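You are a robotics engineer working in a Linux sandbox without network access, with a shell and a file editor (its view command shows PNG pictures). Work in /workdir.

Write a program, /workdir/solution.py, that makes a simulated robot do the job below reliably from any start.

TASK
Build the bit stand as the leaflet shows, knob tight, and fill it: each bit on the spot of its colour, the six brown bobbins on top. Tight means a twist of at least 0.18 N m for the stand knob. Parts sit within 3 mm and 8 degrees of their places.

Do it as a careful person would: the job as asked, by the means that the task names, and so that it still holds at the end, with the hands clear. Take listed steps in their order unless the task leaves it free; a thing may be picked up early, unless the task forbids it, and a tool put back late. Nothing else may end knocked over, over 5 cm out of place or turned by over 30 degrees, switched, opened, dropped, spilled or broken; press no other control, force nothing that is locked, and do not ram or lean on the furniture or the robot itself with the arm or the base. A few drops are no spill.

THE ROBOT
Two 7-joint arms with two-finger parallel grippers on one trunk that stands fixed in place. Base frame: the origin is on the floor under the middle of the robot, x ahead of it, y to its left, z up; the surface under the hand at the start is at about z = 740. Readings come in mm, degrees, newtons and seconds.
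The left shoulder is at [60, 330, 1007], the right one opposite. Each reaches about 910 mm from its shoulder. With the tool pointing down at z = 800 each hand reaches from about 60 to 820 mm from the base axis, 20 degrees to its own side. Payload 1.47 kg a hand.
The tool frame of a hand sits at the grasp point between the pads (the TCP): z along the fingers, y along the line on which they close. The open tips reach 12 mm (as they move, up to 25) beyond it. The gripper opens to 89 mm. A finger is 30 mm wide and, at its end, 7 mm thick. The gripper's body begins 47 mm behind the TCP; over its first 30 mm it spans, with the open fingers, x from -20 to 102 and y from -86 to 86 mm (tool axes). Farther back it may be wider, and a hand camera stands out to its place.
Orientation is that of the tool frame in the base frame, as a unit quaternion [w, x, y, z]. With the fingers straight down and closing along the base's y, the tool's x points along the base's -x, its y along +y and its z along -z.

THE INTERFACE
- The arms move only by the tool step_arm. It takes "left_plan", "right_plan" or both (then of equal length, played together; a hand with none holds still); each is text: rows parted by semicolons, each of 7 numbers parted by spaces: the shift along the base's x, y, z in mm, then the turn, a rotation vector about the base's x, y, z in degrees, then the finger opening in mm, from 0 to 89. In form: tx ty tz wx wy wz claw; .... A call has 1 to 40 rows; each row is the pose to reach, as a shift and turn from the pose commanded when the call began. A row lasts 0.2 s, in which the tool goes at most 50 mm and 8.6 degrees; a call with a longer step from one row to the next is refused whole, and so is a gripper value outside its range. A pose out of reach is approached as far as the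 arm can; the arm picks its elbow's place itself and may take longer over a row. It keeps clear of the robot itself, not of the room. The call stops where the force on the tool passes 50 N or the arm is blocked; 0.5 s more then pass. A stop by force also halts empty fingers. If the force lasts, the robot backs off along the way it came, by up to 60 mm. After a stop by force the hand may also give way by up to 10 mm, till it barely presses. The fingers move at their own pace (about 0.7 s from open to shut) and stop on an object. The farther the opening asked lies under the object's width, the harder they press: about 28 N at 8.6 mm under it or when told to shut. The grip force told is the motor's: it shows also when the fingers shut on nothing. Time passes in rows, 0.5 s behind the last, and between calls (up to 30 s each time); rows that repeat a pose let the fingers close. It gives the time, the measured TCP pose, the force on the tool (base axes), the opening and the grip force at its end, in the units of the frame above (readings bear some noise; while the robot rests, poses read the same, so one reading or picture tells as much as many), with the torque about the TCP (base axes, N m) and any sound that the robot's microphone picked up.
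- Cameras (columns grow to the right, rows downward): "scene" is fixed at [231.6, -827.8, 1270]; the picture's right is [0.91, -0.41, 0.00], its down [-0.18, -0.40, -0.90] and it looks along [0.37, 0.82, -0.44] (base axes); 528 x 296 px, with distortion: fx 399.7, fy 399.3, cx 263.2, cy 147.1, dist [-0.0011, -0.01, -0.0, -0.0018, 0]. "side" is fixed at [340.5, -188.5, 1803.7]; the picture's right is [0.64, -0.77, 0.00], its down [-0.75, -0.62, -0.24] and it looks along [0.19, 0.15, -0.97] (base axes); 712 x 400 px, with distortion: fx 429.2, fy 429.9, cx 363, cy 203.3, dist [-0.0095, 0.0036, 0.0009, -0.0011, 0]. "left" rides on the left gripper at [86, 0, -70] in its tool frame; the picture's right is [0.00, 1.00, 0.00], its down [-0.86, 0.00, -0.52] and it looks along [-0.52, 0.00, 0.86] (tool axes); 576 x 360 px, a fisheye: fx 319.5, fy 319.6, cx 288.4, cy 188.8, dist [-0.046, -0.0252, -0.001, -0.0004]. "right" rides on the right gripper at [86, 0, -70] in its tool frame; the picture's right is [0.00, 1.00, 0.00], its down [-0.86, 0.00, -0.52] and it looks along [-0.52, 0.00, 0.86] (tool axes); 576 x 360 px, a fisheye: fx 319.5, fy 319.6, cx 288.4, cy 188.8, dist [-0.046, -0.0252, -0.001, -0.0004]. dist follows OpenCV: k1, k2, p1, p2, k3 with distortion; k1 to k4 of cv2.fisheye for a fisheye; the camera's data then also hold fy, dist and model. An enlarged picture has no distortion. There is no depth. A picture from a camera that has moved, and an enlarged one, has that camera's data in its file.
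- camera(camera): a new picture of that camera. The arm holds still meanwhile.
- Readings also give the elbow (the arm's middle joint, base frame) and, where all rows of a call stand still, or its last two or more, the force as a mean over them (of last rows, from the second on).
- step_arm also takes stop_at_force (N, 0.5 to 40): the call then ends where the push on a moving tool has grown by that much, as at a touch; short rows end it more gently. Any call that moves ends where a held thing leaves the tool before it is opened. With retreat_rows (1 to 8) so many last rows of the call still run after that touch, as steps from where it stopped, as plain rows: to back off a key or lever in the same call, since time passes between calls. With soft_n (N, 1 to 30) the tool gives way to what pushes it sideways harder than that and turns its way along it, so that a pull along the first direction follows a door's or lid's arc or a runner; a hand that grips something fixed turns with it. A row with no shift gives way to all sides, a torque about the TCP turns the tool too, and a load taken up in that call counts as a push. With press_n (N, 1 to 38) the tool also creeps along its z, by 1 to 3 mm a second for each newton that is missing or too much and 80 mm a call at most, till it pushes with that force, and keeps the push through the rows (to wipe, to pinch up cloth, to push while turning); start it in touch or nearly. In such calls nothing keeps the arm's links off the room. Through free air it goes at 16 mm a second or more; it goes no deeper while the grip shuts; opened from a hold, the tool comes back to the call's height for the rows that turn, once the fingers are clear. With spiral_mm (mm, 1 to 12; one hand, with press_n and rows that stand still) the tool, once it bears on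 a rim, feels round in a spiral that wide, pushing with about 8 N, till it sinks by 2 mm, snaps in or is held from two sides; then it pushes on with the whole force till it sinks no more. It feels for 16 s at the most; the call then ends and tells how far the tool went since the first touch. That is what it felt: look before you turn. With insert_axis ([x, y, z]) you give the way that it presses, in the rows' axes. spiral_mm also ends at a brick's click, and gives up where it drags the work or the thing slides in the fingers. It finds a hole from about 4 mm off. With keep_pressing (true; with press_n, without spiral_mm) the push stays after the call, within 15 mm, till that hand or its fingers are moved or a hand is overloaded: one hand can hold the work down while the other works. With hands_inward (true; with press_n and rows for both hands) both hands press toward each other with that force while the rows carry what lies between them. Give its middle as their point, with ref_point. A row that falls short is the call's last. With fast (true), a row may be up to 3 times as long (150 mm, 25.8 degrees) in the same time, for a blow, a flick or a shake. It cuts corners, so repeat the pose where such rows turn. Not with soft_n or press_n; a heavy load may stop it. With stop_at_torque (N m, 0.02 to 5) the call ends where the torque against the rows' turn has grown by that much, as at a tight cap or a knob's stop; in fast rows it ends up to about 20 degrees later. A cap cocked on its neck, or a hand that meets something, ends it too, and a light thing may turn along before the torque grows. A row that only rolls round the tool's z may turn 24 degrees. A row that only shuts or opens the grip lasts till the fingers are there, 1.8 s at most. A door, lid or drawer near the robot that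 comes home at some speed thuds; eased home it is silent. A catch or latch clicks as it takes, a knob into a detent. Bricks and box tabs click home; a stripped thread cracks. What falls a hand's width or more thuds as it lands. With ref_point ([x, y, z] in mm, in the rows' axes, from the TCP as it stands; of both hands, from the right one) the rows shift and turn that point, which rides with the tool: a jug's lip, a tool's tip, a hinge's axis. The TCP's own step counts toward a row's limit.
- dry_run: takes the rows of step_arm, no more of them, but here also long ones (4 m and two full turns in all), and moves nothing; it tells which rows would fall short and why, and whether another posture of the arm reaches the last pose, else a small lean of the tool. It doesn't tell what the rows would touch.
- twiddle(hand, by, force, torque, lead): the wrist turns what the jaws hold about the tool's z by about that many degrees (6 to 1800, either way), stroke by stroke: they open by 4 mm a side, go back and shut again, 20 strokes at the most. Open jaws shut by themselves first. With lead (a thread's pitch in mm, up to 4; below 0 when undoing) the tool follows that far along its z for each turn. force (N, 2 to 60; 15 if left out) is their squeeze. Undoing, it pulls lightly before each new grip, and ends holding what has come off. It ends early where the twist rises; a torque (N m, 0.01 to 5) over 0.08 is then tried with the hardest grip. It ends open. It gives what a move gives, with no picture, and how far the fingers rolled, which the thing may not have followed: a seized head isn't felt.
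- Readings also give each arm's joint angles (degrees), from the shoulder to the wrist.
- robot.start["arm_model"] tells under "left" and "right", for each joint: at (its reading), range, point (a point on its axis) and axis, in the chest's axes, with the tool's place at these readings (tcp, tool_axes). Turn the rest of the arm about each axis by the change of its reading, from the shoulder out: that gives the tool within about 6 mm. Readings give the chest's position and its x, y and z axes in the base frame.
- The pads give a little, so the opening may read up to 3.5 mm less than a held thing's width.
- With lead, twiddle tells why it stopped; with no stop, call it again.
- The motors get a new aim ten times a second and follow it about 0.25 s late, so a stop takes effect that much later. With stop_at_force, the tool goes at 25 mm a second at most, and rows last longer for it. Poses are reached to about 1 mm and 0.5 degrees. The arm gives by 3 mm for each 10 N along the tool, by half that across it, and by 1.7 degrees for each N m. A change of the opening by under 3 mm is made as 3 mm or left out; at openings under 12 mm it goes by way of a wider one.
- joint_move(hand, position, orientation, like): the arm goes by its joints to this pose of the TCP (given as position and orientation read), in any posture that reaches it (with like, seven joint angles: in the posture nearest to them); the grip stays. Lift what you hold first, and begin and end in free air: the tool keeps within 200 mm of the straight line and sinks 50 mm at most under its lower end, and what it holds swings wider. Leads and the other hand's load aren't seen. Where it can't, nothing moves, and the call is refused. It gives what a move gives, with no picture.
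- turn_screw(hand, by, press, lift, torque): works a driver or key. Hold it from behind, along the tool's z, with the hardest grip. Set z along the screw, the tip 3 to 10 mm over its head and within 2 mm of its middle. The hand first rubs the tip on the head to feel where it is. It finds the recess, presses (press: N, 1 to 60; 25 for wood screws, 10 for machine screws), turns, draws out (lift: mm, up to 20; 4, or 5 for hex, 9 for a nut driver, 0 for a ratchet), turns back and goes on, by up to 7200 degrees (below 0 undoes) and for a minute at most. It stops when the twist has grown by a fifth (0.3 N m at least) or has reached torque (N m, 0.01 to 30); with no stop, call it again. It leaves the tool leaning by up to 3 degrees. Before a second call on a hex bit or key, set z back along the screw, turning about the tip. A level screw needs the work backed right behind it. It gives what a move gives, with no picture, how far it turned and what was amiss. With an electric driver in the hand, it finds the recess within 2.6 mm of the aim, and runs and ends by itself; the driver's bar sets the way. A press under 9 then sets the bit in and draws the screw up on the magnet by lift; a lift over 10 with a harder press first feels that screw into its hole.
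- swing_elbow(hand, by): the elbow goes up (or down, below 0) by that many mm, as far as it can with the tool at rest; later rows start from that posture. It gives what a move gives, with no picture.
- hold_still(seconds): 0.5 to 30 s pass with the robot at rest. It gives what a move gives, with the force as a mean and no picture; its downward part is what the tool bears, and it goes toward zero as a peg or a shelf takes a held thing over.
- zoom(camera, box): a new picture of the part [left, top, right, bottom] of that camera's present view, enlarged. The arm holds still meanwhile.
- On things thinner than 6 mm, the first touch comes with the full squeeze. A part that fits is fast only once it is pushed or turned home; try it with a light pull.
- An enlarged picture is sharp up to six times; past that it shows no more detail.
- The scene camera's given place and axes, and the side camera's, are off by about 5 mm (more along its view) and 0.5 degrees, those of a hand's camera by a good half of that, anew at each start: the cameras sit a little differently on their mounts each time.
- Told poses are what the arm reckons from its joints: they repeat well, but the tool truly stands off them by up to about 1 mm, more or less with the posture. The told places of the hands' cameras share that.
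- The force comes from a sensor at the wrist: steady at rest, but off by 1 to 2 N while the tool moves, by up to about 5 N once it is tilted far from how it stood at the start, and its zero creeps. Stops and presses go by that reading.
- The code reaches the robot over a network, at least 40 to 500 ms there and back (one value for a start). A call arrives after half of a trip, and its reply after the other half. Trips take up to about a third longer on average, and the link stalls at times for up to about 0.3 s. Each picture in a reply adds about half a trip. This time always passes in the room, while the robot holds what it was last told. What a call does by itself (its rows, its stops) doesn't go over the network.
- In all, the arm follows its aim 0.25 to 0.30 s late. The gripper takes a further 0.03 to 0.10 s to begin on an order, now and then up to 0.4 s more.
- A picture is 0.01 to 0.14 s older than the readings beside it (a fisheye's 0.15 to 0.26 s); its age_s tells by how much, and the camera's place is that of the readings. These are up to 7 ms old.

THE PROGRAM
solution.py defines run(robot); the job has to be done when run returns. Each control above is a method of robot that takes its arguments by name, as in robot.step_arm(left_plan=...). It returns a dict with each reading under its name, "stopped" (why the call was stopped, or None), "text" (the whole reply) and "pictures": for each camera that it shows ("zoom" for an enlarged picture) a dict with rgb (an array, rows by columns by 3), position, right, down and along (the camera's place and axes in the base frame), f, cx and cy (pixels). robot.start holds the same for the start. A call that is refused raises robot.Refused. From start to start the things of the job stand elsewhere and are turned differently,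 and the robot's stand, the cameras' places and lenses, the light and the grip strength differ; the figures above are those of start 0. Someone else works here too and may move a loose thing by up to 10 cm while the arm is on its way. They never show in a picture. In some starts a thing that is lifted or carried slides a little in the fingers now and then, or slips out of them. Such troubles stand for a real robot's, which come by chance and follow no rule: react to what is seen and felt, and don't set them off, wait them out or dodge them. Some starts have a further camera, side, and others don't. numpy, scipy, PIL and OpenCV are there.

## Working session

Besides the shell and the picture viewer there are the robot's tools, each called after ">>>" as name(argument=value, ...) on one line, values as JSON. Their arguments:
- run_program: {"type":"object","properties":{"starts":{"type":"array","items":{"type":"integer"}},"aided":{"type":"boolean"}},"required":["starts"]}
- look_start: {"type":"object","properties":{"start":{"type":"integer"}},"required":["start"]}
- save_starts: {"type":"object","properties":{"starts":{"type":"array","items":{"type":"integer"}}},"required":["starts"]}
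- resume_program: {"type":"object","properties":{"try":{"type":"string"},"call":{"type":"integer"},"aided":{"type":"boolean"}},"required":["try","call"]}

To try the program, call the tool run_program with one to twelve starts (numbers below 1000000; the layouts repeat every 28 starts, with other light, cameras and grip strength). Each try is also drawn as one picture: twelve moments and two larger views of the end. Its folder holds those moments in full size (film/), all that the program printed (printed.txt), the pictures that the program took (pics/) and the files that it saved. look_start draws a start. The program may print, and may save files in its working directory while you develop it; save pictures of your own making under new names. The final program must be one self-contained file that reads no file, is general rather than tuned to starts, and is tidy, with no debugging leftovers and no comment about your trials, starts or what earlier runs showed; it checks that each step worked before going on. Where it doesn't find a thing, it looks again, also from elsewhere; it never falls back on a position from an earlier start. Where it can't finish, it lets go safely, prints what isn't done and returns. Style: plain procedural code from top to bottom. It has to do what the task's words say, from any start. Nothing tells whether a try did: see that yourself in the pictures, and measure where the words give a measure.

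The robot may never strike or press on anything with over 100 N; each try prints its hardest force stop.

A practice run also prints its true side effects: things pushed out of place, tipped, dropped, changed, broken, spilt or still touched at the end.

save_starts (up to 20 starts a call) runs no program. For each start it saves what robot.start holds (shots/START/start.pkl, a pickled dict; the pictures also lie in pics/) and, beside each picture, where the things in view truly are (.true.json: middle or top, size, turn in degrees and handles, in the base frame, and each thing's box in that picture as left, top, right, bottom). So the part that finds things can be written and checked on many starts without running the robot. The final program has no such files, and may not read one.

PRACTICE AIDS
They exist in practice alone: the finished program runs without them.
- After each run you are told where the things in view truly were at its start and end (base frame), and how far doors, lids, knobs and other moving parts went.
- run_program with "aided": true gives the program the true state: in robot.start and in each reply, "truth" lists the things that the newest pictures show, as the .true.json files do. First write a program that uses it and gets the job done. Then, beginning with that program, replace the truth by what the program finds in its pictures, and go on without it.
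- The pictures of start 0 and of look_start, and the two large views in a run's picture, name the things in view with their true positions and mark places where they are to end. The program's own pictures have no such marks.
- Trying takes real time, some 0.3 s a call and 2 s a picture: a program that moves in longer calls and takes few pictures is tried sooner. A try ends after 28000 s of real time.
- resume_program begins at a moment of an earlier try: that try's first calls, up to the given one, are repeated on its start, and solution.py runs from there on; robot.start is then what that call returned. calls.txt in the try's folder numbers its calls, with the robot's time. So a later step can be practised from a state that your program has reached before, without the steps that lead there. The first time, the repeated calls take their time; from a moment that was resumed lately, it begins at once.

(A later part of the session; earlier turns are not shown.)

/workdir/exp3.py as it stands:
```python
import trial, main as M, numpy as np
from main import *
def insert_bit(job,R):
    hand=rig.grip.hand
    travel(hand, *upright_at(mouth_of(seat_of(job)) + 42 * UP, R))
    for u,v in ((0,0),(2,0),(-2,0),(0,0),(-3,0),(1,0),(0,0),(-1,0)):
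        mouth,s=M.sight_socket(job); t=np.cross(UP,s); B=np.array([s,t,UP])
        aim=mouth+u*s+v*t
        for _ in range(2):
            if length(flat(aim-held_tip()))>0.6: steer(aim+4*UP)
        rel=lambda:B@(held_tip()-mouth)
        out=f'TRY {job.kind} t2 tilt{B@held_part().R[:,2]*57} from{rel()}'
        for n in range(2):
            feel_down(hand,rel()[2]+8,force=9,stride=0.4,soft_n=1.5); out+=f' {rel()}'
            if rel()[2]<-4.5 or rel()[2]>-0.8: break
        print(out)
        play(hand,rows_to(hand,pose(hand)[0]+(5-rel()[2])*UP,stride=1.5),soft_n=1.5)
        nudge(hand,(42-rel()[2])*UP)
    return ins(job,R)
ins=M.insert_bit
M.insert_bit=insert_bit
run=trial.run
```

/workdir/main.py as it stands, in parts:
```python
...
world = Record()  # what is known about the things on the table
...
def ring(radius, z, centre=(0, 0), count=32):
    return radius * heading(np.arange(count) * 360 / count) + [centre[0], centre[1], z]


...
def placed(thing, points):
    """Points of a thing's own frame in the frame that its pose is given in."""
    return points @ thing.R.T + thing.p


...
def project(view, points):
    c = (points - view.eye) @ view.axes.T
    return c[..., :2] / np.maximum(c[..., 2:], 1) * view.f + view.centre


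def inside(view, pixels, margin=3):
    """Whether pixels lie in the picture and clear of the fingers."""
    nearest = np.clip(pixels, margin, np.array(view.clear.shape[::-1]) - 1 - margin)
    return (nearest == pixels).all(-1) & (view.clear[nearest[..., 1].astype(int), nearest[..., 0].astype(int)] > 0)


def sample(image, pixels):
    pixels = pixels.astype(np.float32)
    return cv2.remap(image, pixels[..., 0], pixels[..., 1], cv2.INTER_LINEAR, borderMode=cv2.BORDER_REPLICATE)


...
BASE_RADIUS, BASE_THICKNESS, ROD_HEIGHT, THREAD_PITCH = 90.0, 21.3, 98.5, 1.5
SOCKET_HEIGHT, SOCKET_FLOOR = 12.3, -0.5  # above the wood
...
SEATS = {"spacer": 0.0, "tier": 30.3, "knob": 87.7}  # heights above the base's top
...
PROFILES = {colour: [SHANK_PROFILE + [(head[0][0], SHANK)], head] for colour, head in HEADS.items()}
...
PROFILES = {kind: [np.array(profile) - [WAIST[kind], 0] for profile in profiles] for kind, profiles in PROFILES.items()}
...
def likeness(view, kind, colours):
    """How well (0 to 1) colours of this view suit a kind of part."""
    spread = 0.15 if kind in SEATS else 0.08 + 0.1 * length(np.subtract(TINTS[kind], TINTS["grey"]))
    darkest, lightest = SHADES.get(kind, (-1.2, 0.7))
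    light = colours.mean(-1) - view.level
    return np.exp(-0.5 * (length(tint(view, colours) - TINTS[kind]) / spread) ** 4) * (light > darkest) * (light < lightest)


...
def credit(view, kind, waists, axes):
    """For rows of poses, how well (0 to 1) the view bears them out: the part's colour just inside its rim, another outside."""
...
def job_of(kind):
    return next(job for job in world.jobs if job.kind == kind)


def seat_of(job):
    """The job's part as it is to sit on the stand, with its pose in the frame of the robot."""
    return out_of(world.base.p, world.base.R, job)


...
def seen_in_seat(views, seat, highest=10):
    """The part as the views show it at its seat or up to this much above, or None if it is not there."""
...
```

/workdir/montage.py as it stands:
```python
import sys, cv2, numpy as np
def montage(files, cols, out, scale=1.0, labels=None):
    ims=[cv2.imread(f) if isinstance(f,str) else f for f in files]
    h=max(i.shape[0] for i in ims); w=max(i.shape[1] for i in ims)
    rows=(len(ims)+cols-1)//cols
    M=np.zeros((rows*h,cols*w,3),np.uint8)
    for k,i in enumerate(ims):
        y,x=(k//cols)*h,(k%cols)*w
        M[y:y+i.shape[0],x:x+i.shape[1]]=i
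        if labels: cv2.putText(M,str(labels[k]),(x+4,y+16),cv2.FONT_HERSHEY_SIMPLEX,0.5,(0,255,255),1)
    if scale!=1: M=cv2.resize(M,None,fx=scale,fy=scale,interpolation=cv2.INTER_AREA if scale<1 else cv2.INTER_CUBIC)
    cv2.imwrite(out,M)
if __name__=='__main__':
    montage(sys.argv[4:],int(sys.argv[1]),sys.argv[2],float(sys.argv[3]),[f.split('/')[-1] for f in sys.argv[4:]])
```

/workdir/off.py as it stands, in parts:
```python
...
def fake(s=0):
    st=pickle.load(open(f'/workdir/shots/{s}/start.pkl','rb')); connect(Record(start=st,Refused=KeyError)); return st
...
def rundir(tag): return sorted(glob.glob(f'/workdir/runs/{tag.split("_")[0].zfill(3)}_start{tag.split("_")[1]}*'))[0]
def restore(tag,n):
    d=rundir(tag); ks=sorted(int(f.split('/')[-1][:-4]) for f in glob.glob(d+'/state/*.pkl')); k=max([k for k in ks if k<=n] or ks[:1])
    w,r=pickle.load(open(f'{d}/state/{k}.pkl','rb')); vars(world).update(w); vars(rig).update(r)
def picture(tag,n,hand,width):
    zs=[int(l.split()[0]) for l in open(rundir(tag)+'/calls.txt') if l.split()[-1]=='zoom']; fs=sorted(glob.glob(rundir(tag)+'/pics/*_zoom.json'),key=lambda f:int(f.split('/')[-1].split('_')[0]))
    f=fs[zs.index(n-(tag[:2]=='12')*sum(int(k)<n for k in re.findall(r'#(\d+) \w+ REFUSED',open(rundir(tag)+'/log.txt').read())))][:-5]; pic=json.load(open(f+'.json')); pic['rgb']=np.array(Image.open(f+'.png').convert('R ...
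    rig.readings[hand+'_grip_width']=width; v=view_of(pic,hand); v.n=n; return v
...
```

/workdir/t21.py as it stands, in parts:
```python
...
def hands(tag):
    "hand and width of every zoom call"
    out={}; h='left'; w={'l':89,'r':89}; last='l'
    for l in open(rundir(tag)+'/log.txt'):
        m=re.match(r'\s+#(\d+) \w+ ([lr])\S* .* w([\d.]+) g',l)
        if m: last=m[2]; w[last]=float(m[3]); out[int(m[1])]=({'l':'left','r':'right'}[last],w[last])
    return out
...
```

```bash
cd /workdir && cat > t29.py <<'EOF'
from off import *
from t21 import hands
import os
def share(views,part):
    z,r=PROFILES[part.kind][-1].T
    out=[]
    for v in views:
        pts=placed(part,np.vstack([ring(0.75*rr,zz,count=16) for zz,rr in zip(z,r) if rr>.6*r.max()]))
        px=project(v,pts); out.append(likeness(v,part.kind,sample(v.image,px[None]))[0][inside(v,px)].mean())
    return min(out)
for tag in ['17_2','17_7','17_9','17_0','17_3','17_5','15_0']:
    fake(int(tag.split('_')[1])); H=hands(tag)
    L=open(rundir(tag)+'/log.txt').read()
    for a,b in sorted(set(re.findall(r'fit find_base n\[(\d+), (\d+)\]',L)))[-3:]:
        a,b=int(a),int(b); restore(tag,b+1)
        vs=[picture(tag,n,*H[max(k for k in H if k<n)]) for n in (a,b)]
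        out=[]
        for job in world.jobs:
            seat=seat_of(job); highest = ROD_HEIGHT - SEATS[job.kind] if job.kind in SEATS else SOCKET_HEIGHT
            s=seen_in_seat(vs,seat,highest)
            if s and (job.kind!='brown' or job_of('tier').done): out.append(f"{job.kind[:3]}{'*' if job.done else ''}:"+f'{s.score*100:.0f}/{np.mean([credit(v,s.kind,s.p[None],s.R[None,:,2]) for v in vs])*100:.0f}/{share(vs,s)*100:.0f}')
        print(tag,a,' '.join(out))
EOF
python t29.py 2>&1 | grep -v Warn
```

```text
17_2 120 blu:44/30/9 pur:42/34/0 red:39/32/6
17_2 218 blu:42/31/11 pur:44/36/16 red:44/32/11
17_7 242 gre*:70/48/99 gre:58/51/100 blu:43/30/10 ora:42/30/32 pin:36/29/19 pur:39/36/0 red:43/32/11
17_7 282 gre*:67/50/92 gre:51/49/100 blu:44/30/5 pur:38/33/9 red:38/30/9
17_7 333 gre*:77/52/99 gre:74/54/99 pur:38/28/3 yel:47/32/0
17_9 192 gre*:51/48/100 gre*:68/53/100 blu:82/59/99 red:40/33/12
17_0 431 gre*:69/41/55 gre*:59/49/100 blu*:78/46/95 ora*:72/53/97 pin*:69/49/90 pur*:70/53/96
17_0 517 gre*:69/41/58 gre*:60/49/100 blu*:77/44/89 ora*:75/52/97 pin*:69/49/91 pur*:73/51/97 red:40/31/9 yel*:73/52/97 bla:87/52/57
17_0 629 gre*:74/40/59 gre*:66/50/100 blu*:76/45/93 ora*:80/50/97 pin*:71/48/86 pur*:78/50/100 red:50/32/20 yel*:74/51/98 bla*:90/52/55 whi*:77/40/29
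17_3 120 gre*:67/48/88 blu:46/31/6 pur:38/32/12 red:37/29/9
17_3 139 gre*:68/47/99 blu:43/30/13 ora:38/28/34 pin:39/30/18 pur:38/35/0
17_5 196 gre*:76/52/100 gre*:67/53/100 blu:79/49/98 red:46/35/19 yel:42/35/4
Traceback (most recent call last):
  File "/workdir/t29.py", line 21, in <module>
    if s and (job.kind!='brown' or job_of('tier').done): out.append(f"{job.kind[:3]}{'*' if job.done else ''}:"+f'{s.score*100:.0f}/{np.mean([credit(v,s.kind,s.p[None],s.R[None,:,2]) for v in vs])*100:.0f}/{share(vs,s)*100:.0f}')
                                                                                                                                              ~~~~~~^^^^^^^^^^^^^^^^^^^^^^^^^^^^^^^^^^
  File "/workdir/main.py", line 795, in credit
    marks = (0.15 + 0.85 * likeness(view, kind, within)) * contrast / (contrast + 0.15) * (1 - 0.5 * likeness(view, kind, without) * (kind != "grey"))
                           ~~~~~~~~^^^^^^^^^^^^^^^^^^^^
  File "/workdir/main.py", line 730, in likeness
    return np.exp(-0.5 * (length(tint(view, colours) - TINTS[kind]) / spread) ** 4) * (light > darkest) * (light < lightest)
                                                       ~~~~~^^^^^^
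KeyError: 'tier'
```

```bash
cd /workdir && cat > t30.py <<'EOF'
from off import *
from t21 import hands
for tag in ['17_2','17_7','17_9','17_0','17_3','17_5','15_0']:
    fake(int(tag.split('_')[1])); H=hands(tag); out=[]
    L=open(rundir(tag)+'/log.txt').read().split('\n'); name=None
    for i,l in enumerate(L):
        m=re.match(r'=== .* call (\d+)',l)
        if m: c=int(m[1])
        m=re.match(r'\s+seat (\w+) \(array',l)
        if m and 'step_arm' in L[i-1] and m[1]!='tier':
            n=int(re.match(r'\s+#(\d+)',L[i-1])[1])+2; restore(tag,c)
            try: v=picture(tag,n,*H[n-2])
            except ValueError: continue
            best=None
            for job in world.jobs:
                if job.kind==m[1] and not job.done:
                    s=seen_in_seat([v],seat_of(job))
                    if s and (not best or s.score>best.score): best=s
            s=best
            out.append(m[1][:4]+(f':{s.score*100:.0f}/{credit(v,s.kind,s.p[None],s.R[None,:,2])[0]*100:.0f}' if s else ':-'))
    print(tag,' '.join(out))
EOF
python t30.py 2>&1 | grep -v Warn
```

```text
17_2 gree:78/49 blue:81/49 oran:87/53 pink:80/56
17_7 gree:80/50 gree:82/51 blue:78/55 oran:85/52
17_9 grey:80/54 gree:84/58 oran:85/62 pink:72/53 purp:81/45 red:76/46 yell:73/61 blac:91/58 whit:74/25 spac:60/32
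17_0 grey:60/50 gree:76/63 blue:81/52 oran:87/52 pink:74/55 purp:89/56 yell:77/61 whit:54/22
17_3 grey:67/46 blue:80/52 oran:87/51 pink:82/54
17_5 grey:51/43 gree:76/55 oran:87/44 pink:79/64 purp:90/50 red:79/45 yell:74/58 blac:91/58 whit:53/17 spac:63/23 knob:61/78 brow:85/70 brow:81/41 brow:75/55 brow:80/54 brow:86/56 brow:79/44
15_0 
```

```bash
cd /workdir && cat solution.py && cat opt.json && cat trial.py && wc -l src/*.py && ls runs | tail -20
```

```text
import sys; sys.path.insert(0,"/workdir")
from exp3 import run
{"real":1100,"setbacks":3,"only":{"0":["white","blue"],"2":["grey","pink"],"3":["grey","blue"],"5":["black"],"7":["blue","green"],"9":["red","yellow"],"1":["blue"],"12":["green"]}}
"dev wrapper around main: logs, keeps annotated pictures and a pickle of state per call"
import sys; sys.path.insert(0,'/workdir')
from dev import *
import dev, main as M, copy
import json
OPT=json.load(open('/workdir/opt.json'))
MAIN=[None]
def nice(x):
    if isinstance(x,M.Record): return '<'+' '.join(f'{k}={nice(v) if k!="R" else nice(v[:,2])}' for k,v in vars(x).items() if k in('kind','p','R','score','lean','station','hand'))+'>'
    if isinstance(x,(list,tuple)): return '['+', '.join(nice(v) for v in x[:8])+']'
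    if isinstance(x,float): return '%.2f'%x
    if isinstance(x,np.ndarray) and x.shape==(3,3): return 'z'+str(x[:,2])
    return str(x)
def hook(robot):
    depth=[0]; pend=[]
    def flush():
        while pend:
            v,name=pend.pop(0); keep(name,v.dbg); del v.dbg
    look0=M.look
    def look(hand,target,span,**k):
        v=look0(hand,target,span,**k); v.n=robot.n; v.box=[rgb_of(v)]; v.name=f'{robot.n:04d}_{sys._getframe(1).f_code.co_name}'; save(v); return v
    def save(v):
        os.makedirs('dbg',exist_ok=True); cv2.imwrite(f'dbg/{v.name}.jpg',v.box[0],[cv2.IMWRITE_JPEG_QUALITY,85])
    M.look=look
    fit0=M.fit
    def fit(views,shape,p,R,ways,screens=(),scales=(1,.3,.1)):
        r=fit0(views,shape,p,R,ways,screens,scales); who=sys._getframe(1).f_code.co_name
        if who=='refit': who=sys._getframe(2).f_code.co_name
        if who not in('detect','find_tier','<genexpr>','seen_in_seat','find_slab','find_leaflet'):
            print(f'      fit {who} n{[v.n for v in views][-3:]} d{r[0]-p} t{M.turn_between(R,r[1])} s{r[2]:.2f}')
            v=views[-1]; v.k=getattr(v,'k',0)+1; draw(v,shape,r[0],r[1],v.box[0],[(0,255,0),(0,0,255),(255,255,0),(255,0,255)][(v.k-1)%4],screens); save(v)
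        return r
    M.fit=fit
    def wrap(name,after=None):
        f=getattr(M,name)
        def g(*a,**k):
            t=time.time(); r=f(*a,**k); 
            if after: after(r,a,time.time()-t)
            return r
        setattr(M,name,g)
    def stock(r,a,t):
        print(f'   stock {t:.1f}s',' '.join(f'{p.kind}{p.score*100:.0f}@{p.p[0]:.0f},{p.p[1]:.0f},{p.p[2]:.0f}/{p.R[2,2]:.1f}' for p in r if p.score>.55))
        for v in a[0]:
            for p in r:
                if p.score>.55: draw(v,M.SHAPES[p.kind],p.p,p.R,v.box[0])
            save(v)
    wrap('take_stock',stock)
    wrap('plan_fitting',lambda r,a,t:print(f'   plan_fitting {t:.1f}s',nice(a[0]),nice(r)))
    wrap('plan_shifting',lambda r,a,t:print(f'   plan_shifting {t:.1f}s',nice(r)))
    wrap('seen_in_seat',lambda r,a,t:print('      seat',a[1].kind,r and (r.p-a[1].p,round(r.score,2))) or r and [ (draw(v,M.SHAPES[r.kind],r.p,r.R,v.box[0]),save(v)) for v in a[0]])
    wrap('check_grip',lambda r,a,t:print('      grip',nice(M.rig.grip)))
    wrap('calibrate_on_base',lambda r,a,t:print('   cal',a[0],M.rig.offset[a[0]],M.rig.wood[a[0]],r))
    f0=M.feel_down
    def feel_down(*a,**k):
        r=f0(*a,**k); L=sys._getframe(1).f_locals
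        if 'mouth' in L: print('      sunk',L['mouth']-M.held_tip())
        return r
    M.feel_down=feel_down
    w0=M.work_on
    def work_on(job):
        print(f'=== {job.name} call {robot.n} t{M.rig.readings["t"]:.0f} real {time.time()-T0:.0f} cpu {time.process_time():.0f}')
        os.makedirs('state',exist_ok=True); pickle.dump((vars(M.world),{k:v for k,v in vars(M.rig).items() if k in('offset','wood','claw','grip','busy')}),open(f'state/{robot.n}.pkl','wb'))
        return w0(job)
    M.work_on=work_on
    d0=M.do_step; only=OPT.get('only',{}).get(str(start_no()))
    if only: M.do_step=lambda jobs: d0([j for j in jobs if j.kind in only])
    l0=M.let_go; count=[0]
    def let_go():
        count[0]+=1; l0()
        if count[0]>=OPT.get('setbacks',12): raise Cut('too many setbacks')
    M.let_go=let_go
    robot.deadline=T0+OPT.get('real',3000)
def resume(robot,tag,n):
    import off
    now=robot.start; robot.n=n; c0=M.connect
    def connect(r):
        r.start=pickle.load(open(f'/workdir/shots/{tag.split("_")[1]}/start.pkl','rb')); c0(r); M.rig.readings.update(now)
    M.connect=connect; M.get_bearings=lambda: off.restore(tag,n)
def run(robot):
    global T0; T0=time.time()
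    robot=begin(robot); hook(robot)
    if OPT.get('resume'): resume(robot,*OPT['resume'])
    try: (MAIN[0] or M.run)(robot)
    except (Exception,Cut): print(traceback.format_exc())
    print(f'END calls {robot.n} real {time.time()-T0:.0f} cpu {time.process_time():.0f}')
  107 src/a_head.py
  201 src/b_arm.py
  175 src/c_eye.py
   85 src/d_models.py
  314 src/e_scene.py
  196 src/f_survey.py
  317 src/g_plan.py
  433 src/h_act.py
  113 src/i_job.py
 1941 total
018_start0
018_start1
018_start12
018_start2
018_start3
018_start5
018_start7
018_start9
019_start0
019_start12
019_start2
019_start3
019_start7
019_start9
020_start0
020_start12
020_start2
020_start3
020_start7
020_start9
```

```bash
cd /workdir && cat src/h_act.py
```

```text
# ---------------------------------------------------------------- picking up and putting down

HOVER = 32.0  # height above a grasp from which the part is measured once more
KNOB_TORQUE = 0.26  # N m
AIMS = (-0.6, -0.6, -2.2, 1.0, -1.4, 0.2)  # beyond a socket's middle, along the line of sight, for one push after another


def aligned(R, axis, wanted):
    """The rotation R, turned by the least amount that brings the axis onto the wanted one."""
    return Rotation.align_vectors([wanted], [axis])[0].as_matrix() @ R


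def angle_between(one, another):
    return np.degrees(np.arccos(np.clip(one @ another, -1, 1)))


def look_at(hand, part):
    middle = part.p - 16 * part.R[:, 2] * (part.kind not in ("spacer", "knob"))
    return look(hand, middle, 130 if part.kind == "tier" else 72)


def ready(hand, width):
    rise(hand)
    set_claw(hand, width)


def hover_over(part, hand, grip, p, R):
    """Brings the open hand over a grasp and measures the part from there."""
    ready(hand, grip.width + 2 * FINGER_GAP)
    travel(hand, p + HOVER * UP, R)
    if (R @ grip.R)[:, 2] @ part.R[:, 2] < 0:
        part = changed(part, R=part.R @ turn([180, 0, 0]))
    view, seen = look_at(hand, part), part
    for leeway in (2.5, 1):
        tilts = freedom(turns=(leeway, leeway, leeway * (part.kind == "tier")), axes=seen.R)
        seen = refit([view], seen, np.vstack([freedom((leeway, leeway, 0)), tilts]))
    if seen.score < 0.4 or length(seen.p - part.p) > 10:
        raise Setback(f"the {part.kind} part is not where it was")
    return seen


def take_hold(part, hand, grip):
    """From just above the part: lowers the hand around it and grips it."""
    R = pose(hand)[1]
    R = aligned(R, R @ grip.R[:, 2], part.R[:, 2])
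    p = part.p - R @ grip.p
    glide(hand, p + HOVER * UP, R)
    feel_down(hand, pose(hand)[0][2] - p[2])
    held = within(*pose(hand), part)
    if not on_pads(held.p + grip.station * held.R[:, 2]) or pose(hand)[0][2] > p[2] + 5:
        raise Surprise(f"the hand met something beside the {part.kind} part")
    held.p[1] = -grip.station * held.R[1, 2]
    set_claw(hand, 0)
    rig.grip = changed(grip, hand=hand, p=held.p, R=held.R)


def on_pads(point):
    return abs(point[0]) < 15.5 and point[2] < 24


def pick(part, hand, grip):
    take_hold(part, hand, grip)
    nudge(hand, 50 * UP)
    check_grip()


def held_part(view=None):
    return out_of(*((view.tcp, view.tool) if view else pose(rig.grip.hand)), rig.grip)


def lower_end(part):
    return part.p - WAIST[part.kind] * part.R[:, 2]


def mouth_of(seat):
    return lower_end(seat) + (SOCKET_HEIGHT - SOCKET_FLOOR) * UP


def held_tip():
    return lower_end(held_part())


def still_held():
    return opening(rig.grip.hand) > rig.grip.width - 7


def side_view():
    """The parked hand's view of the held part, lined up by the holding fingers, and the finger that stands before the part."""
    hand = rig.grip.hand
    p, R = pose(hand)
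    view = look(open_wide(other(hand)), p + 20 * R[:, 2], 120, wait=0)
    facing = R[:, 1] @ unit(view.eye - p)
    far, near = [points for points, _ in finger_shape(opening(hand))[2:]][::1 if facing > 0 else -1]
    seen, _, score = fit([view], [(far, 1), (near, 2)], p, R, freedom((3, 3, 0), axes=frame(p - view.eye)))
    if abs(facing) > 0.4 and score > 0.35:
        return changed(view, eye=view.eye + p - seen), near @ R.T + p
    return None, None


def check_grip(view=None, side=None, finger=None):
    """Makes sure that the part is still in the fingers, and measures how it sits there.
    The hand's own view tells little along its line of sight; for that there is the side view."""
    grip = rig.grip
    if not still_held():
        raise Setback(f"the {grip.kind} part is not in the fingers")
    view = view or look_at(grip.hand, held_part())
    part, shape = held_part(view), None
    if not grip.station and grip.kind in HEADS:
        limit = np.array([99, opening(grip.hand) / 2, 99])  # the pads sink into the head
        shape = [((np.clip(placed(grip, points), -limit, limit) - grip.p) @ grip.R, rank) for points, rank in SHAPES[grip.kind]]
    tilts = freedom(turns=(3, 1, 3), axes=view.tool)
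    seen = refit([view], part, np.vstack([freedom((1.2, 1.2, 0), axes=frame(part.p - view.eye)), tilts]), shape=shape)
    slid = refit([view], part, across_sight(view, part, 3.5, 9, 3), shape=shape)
    if slid.score > seen.score + 0.12:
        seen = slid
    if seen.score < 0.3:
        raise Setback(f"the {grip.kind} part is not to be seen in the fingers")
    if side:
        turned = refit([side], seen, freedom((1.5, 0, 1.5), (0, 6, 0), view.tool), [finger])
        both = refit([view, side], turned, freedom((1, 0.5, 1), (1, 1, 1), view.tool), [finger], shape)
        if turned.score > 0.35 and both.score > seen.score - 0.1:
            seen = both
    held = within(view.tcp, view.tool, seen)
    rig.grip = changed(grip, p=held.p, R=held.R)


def release():
    """Opens the fingers a little; gives the part as it was let go."""
    part = held_part()
    rig.grip, world.last_seen = None, part.p
    set_claw(part.hand, part.width + 2 * FINGER_GAP)
    return part


def put_down(hands):
    """Lays the held part on a free place, so that one of these hands can pick it up for fitting."""
    hand = rig.grip.hand
    for _ in range(3):
        merit, p, R = best_resting(hand, resting_places(held_part(), hands), rig.grip)
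        if merit == -np.inf:
            break
        try:
            travel(hand, p + 15 * UP, R)
            if feel_down(hand, 17, force=2) > 7:
                part = release()
                world.parts.insert(0, Record(kind=part.kind, p=part.p, R=part.R, trust=0.9))
                return rise(hand)
        except Surprise:
            find_stand()
        world.snags.append(p + R @ rig.grip.p)
    raise Setback(f"the {rig.grip.kind} part cannot be put down as it is held")


def shove(part, hand, p, R, stroke):
    ready(hand, 0)
    travel(hand, p, R)
    play(hand, rows_to(hand, p + stroke, stride=4), stop_at_force=4)
    world.last_seen = part.p = part.p + flat(pose(hand)[0] - p) - 6 * unit(stroke)
    nudge(hand, -3 * unit(stroke))
    rise(hand)


def let_go():
    """After a setback: sets down what a hand may still hold, and takes the hands up."""
    rig.busy = None
    if rig.grip and still_held():
        hand = rig.grip.hand
        try:
            put_down(HANDS)
        except Setback as setback:
            print("setting it down as it is:", setback)
    if rig.grip and still_held():
        try:
            travel(hand, at_height(free_spots(held_part())[0][0], world.table + 130), pose(hand)[1])
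        except Setback as setback:
            print("setting it down right here:", setback)
        feel_down(hand, pose(hand)[0][2] - world.table - 15, force=2)
        release()
    if rig.grip:
        world.last_seen, rig.grip = pose(rig.grip.hand)[0], None
    for hand in sorted(HANDS, key=lambda hand: -pose(hand)[0][2]):
        rise(hand)


# ---------------------------------------------------------------- fitting parts to the stand

def upright_at(point, R, tolerance=0.0):
    """The tool pose, near the rotation R, that holds the part upright with its lower end at this point."""
    axis = R @ rig.grip.R[:, 2]
    if angle_between(axis, UP) > tolerance:
        R = aligned(R, axis, UP)
    return point - R @ lower_end(rig.grip), R


def steer(point, **options):
    """Takes the held part's lower end to a point nearby."""
    hand = rig.grip.hand
    p, R = upright_at(point, pose(hand)[1], 1.5)
    if length(turn_between(pose(hand)[1], R)) > 10:
        raise Surprise(f"the {rig.grip.kind} part has turned in the fingers")
    glide(hand, p, R, **options)


def screens_in(view, but=None):
    parts = [part for part in fitted() if part.kind != but] + ([held_part(view)] if rig.grip else [])
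    return [body for part in parts for body in bodies(part)] + [placed(world.base, ROD_SHAPE[0][0])]


def sight_stand(views, on_tier, base):
    """The base's pose from these views of its sockets or of the tier's, near the given pose."""
    mount, shape = base, BASE_SHAPE
    if on_tier:
        mount, shape = out_of(base.p, base.R, job_of("tier")), SHAPES["tier"]
    p, R, score = fit(views, shape, mount.p, mount.R, freedom((2, 2, 0.8), (0, 0, 1.2)), screens_in(views[-1], "tier" if on_tier else None))
    if score < 0.35:
        raise Surprise("the stand is not where it was")
    base = out_of(p, R, within(mount.p, mount.R, base))
    base.R = spin(azimuth(base.R[:, 0]))
    world.base = changed(base, p=at_height(base.p, world.base.p[2]))
    return base


def sight_socket(job):
    """From high over the socket: brings the held bit's tip just over its mouth; gives that mouth and the way in which it is seen."""
    hand, on_tier = rig.grip.hand, job.kind == "brown"
    first = look(hand, mouth_of(seat_of(job)) + 25 * UP, 150)
    check_grip(first, *side_view())
    base = sight_stand([first], on_tier, world.base)
    steer(placed(base, mouth_of(job)) + 6 * UP, stop_at_force=4)
    view = look(hand, placed(base, mouth_of(job)) + 18 * UP, 80)
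    check_grip(view)
    mouth = placed(sight_stand([first, view], on_tier, base), mouth_of(job))
    ways = freedom((0.7, 0.7, 0), axes=frame(mouth - view.eye))
    mouth, _, score = fit([view], socket_shape(-SOCKET_HEIGHT * UP), mouth, np.eye(3), ways, bodies(held_part(view)), (1, 0.3))
    if score < 0.3:
        raise Surprise("the socket is not where it was")
    return mouth, unit(flat(mouth - view.eye))


def push_in(mouth):
    """Lowers the bit slowly and yieldingly, so that the socket's funnel can guide it; tells whether it went in."""
    sunk = (mouth - held_tip())[2]
    for _ in range(4):
        depth, stride = (9, 0.4) if sunk < 5 else (19, 1.2)
        gain = feel_down(rig.grip.hand, depth - sunk, force=9, stride=stride, soft_n=1.5)
        sunk = (mouth - held_tip())[2]
        if not 0.8 < sunk < SOCKET_HEIGHT - 0.5 or gain < 0.3:
            break
    return sunk > 5


def insert_bit(job, R):
    """Steers the held bit's tip over its socket by sight and pushes it home; gives its seat as it was sighted."""
    hand = rig.grip.hand
    travel(hand, *upright_at(mouth_of(seat_of(job)) + 42 * UP, R))
    for offset in AIMS:
        mouth, onward = sight_socket(job)
        if length(flat(mouth - held_tip())) < 2.5:
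            for _ in range(2):
                if length(flat(mouth + offset * onward - held_tip())) > 0.6:
                    steer(mouth + offset * onward + 4 * UP)
            if push_in(mouth):
                return changed(job, p=mouth - mouth_of(job) + job.p, R=np.eye(3))
        nudge(hand, (mouth + 42 * UP - held_tip())[2] * UP)
    raise Setback(f"the {job.name} does not go into its socket")


def find_rod(job, R):
    """Sights the top of the rod from two sides, past the held part; gives where it is."""
    hand, top = rig.grip.hand, world.base.p + ROD_HEIGHT * UP
    p, R = upright_at(top + 22 * UP, R)
    stations = p - unit(flat(R[:, 0])) * (55 if job.kind == "tier" else 10) + np.outer([-50, -25, 0, 25, 50], R[:, 1])
    stations = stations[postures(hand, stations, np.array([R] * 5))[1] > 5][:4]
    if len(stations) < 2:
        raise Setback("the rod cannot be sighted from here")
    travel(hand, stations[0], R)
    views = [look(hand, top - 25 * UP, 90)]
    glide(hand, stations[-1], R)
    views.append(look(hand, top - 25 * UP, 90))
    parts = [changed(part, p=part.p - world.base.p) for part in fitted() if part.kind in SEATS]
    shape = ROD_SHAPE + [(body, 4) for part in parts for body in bodies(part)[:2]]
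    foot, _, score = fit(views, shape, world.base.p, np.eye(3), freedom((2.5, 2.5, 1)), bodies(held_part(views[-1])))
    if score < 0.35:
        raise Surprise("the stand is not where it was")
    world.base.p = at_height(foot, world.base.p[2])
    return foot + ROD_HEIGHT * UP


def set_on_rod(job, R):
    """Brings the held part's hole down over the top of the rod; gives where that top is."""
    top = find_rod(job, R)
    steer(top + 15 * UP)
    check_grip()
    steer(top + 6 * UP)
    if length(flat(top - held_tip())) > 0.5:
        steer(top + 5 * UP)
    feel_down(rig.grip.hand, 20)
    return top


def slide_down_rod(job, R):
    hand, top = rig.grip.hand, set_on_rod(job, R)
    if (top - held_tip())[2] < 5:
        play(hand, np.zeros((2, 6)), press_n=8, spiral_mm=5, insert_axis=[0, 0, -1])
    if (top - held_tip())[2] < 5:
        raise Surprise(f"the {job.name} does not go onto the rod")
    seat = changed(job, p=top - ROD_HEIGHT * UP + job.p, R=held_part().R)
    feel_down(hand, (held_part().p - seat.p)[2] + 2, force=6, soft_n=4)
    return seat


def run_down(hand, seat):
    """Turns the knob till it stands its torque without giving any more; tells whether it came to that."""
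    rig.grip = None
    for _ in range(7):
        reply = command("twiddle", hand=hand, by=1800, force=15, torque=KNOB_TORQUE, lead=THREAD_PITCH)
        rig.claw[hand], seat.p = opening(hand), at_height(pose(hand)[0], seat.p[2])
        if "torque" not in (reply["stopped"] or ""):
            knob = opening(hand) > girth("knob") and seen_in_seat([look_at(hand, seat)], seat)
            if not knob:
                raise Surprise("the knob is not on the rod")
            nudge(hand, np.clip((knob.p - pose(hand)[0])[2] + 13, -5, 0) * UP)
        elif abs(reply["fingers rolled"]) < 10:
            return True
    return False


def tighten(job, seat):
    """Screws the gripped knob tight while the other hand holds the base."""
    hand, helper = rig.grip.hand, other(rig.grip.hand)
    p, R = plan_steadying(helper)
    rig.busy = hand
    ready(helper, 0)
    travel(helper, p - STAND_OFF * R[:, 2], R)
    try:
        glide(helper, p, stop_at_force=4)
        feel_down(helper, 10)
        play(helper, np.zeros((4, 6)), press_n=14, insert_axis=[0, 0, -1], keep_pressing=True)
        world.stand_known = False
        job.tight = run_down(hand, seat)
    finally:
        nudge(helper, 6 * UP)
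        glide(helper, p - STAND_OFF * R[:, 2])
        park(helper)
        rig.busy = None


def screw_on_knob(job, R):
    seat = changed(job, p=set_on_rod(job, R) - ROD_HEIGHT * UP + job.p, R=np.eye(3))
    if abs(rig.grip.p[0]) > 1.5:
        knob = release()
        take_hold(knob, knob.hand, grip_of("knob", 0, 17 * UP))
    tighten(job, seat)
    return seat


def seen_in_seat(views, seat, highest=10):
    """The part as the views show it at its seat or up to this much above, or None if it is not there."""
    ways = np.vstack([freedom((0.6, 0.6, 2.5)), freedom(turns=(1.5, 1.5, 5 * (seat.kind == "tier")))])
    screens = [solid([(-1, 4.9), (SOCKET_HEIGHT, 4.9)]) + lower_end(seat)] * (seat.kind in HEADS)
    screens += [body for part in fitted() if part.step > max(seat.step, 1) for body in bodies(part)]
    fits = [refit(views, changed(seat, p=seat.p + lift * UP), ways, screens) for lift in np.arange(0, highest + 1, 5)]
    seen = max(fits, key=lambda part: part.score)
    seen.whole=wholeness(views, seen, screens)
    if seen.score > 0.36 and length(flat(seen.p - seat.p)) < 3.5:
        return seen


def inspect(job):
    """Looks from above whether the job's part is at or above its seat."""
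    seat = seat_of(job)
    highest = ROD_HEIGHT - SEATS[job.kind] if job.kind in SEATS else SOCKET_HEIGHT
    return seen_in_seat(stereo(seat.p, 170), seat, highest)


def accept(job, seen, seat):
    """Counts the job as done if its part was seen right down in its seat."""
    job.done = bool(seen) and -4 < (seen.p - seat.p)[2] < 2 and (job.kind != "knob" or job.tight)
    if job.done:
        world.last_seen = None
        if job.kind == "tier":
            turn_tier(seen.R)
    return job.done


def leave_in_seat(job, seat, hand):
    """Lets go of the part and looks whether it sits in its place."""
    if rig.grip:
        release()
    nudge(hand, 25 * UP)
    seen = seen_in_seat([look_at(hand, seat)], seat)
    rise(hand)
    if not accept(job, seen, seat):
        raise Surprise(f"the {job.name} is not right in its place")


def press_home(job, part, hand, grip):
    """Grips a part that stands high in its place, or a knob that is not tight, and finishes the work."""
    seat = changed(job, p=at_height(part.p, seat_of(job).p[2]), R=part.R)
    take_hold(part, hand, grip)
    try:
        if job.kind == "knob":
            tighten(job, seat)
        else:
            feel_down(hand, (part.p - seat.p)[2] + 7, force=min(9 + 3 * job.setbacks, 20), soft_n=3)
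    finally:
        if rig.grip:
            release()
    leave_in_seat(job, seat, hand)


def fit_part(job):
    """Puts the held part in its place on the stand."""
    hand = rig.grip.hand
    way = {"spacer": slide_down_rod, "tier": slide_down_rod, "knob": screw_on_knob}.get(job.kind, insert_bit)
    for attempts_left in (2, 1, 0):
        merit, _, R = best_fitting(hand, job, rig.grip)
        if merit == -np.inf:
            raise Setback(f"the {job.name} cannot be fitted as it is held")
        job.tried = True
        try:
            seat = way(job, R)
        except Surprise as surprise:
            if not (attempts_left and rig.grip):
                raise
            print(f"{job.name}: {surprise}")
            find_stand()
        else:
            return leave_in_seat(job, seat, hand)
```

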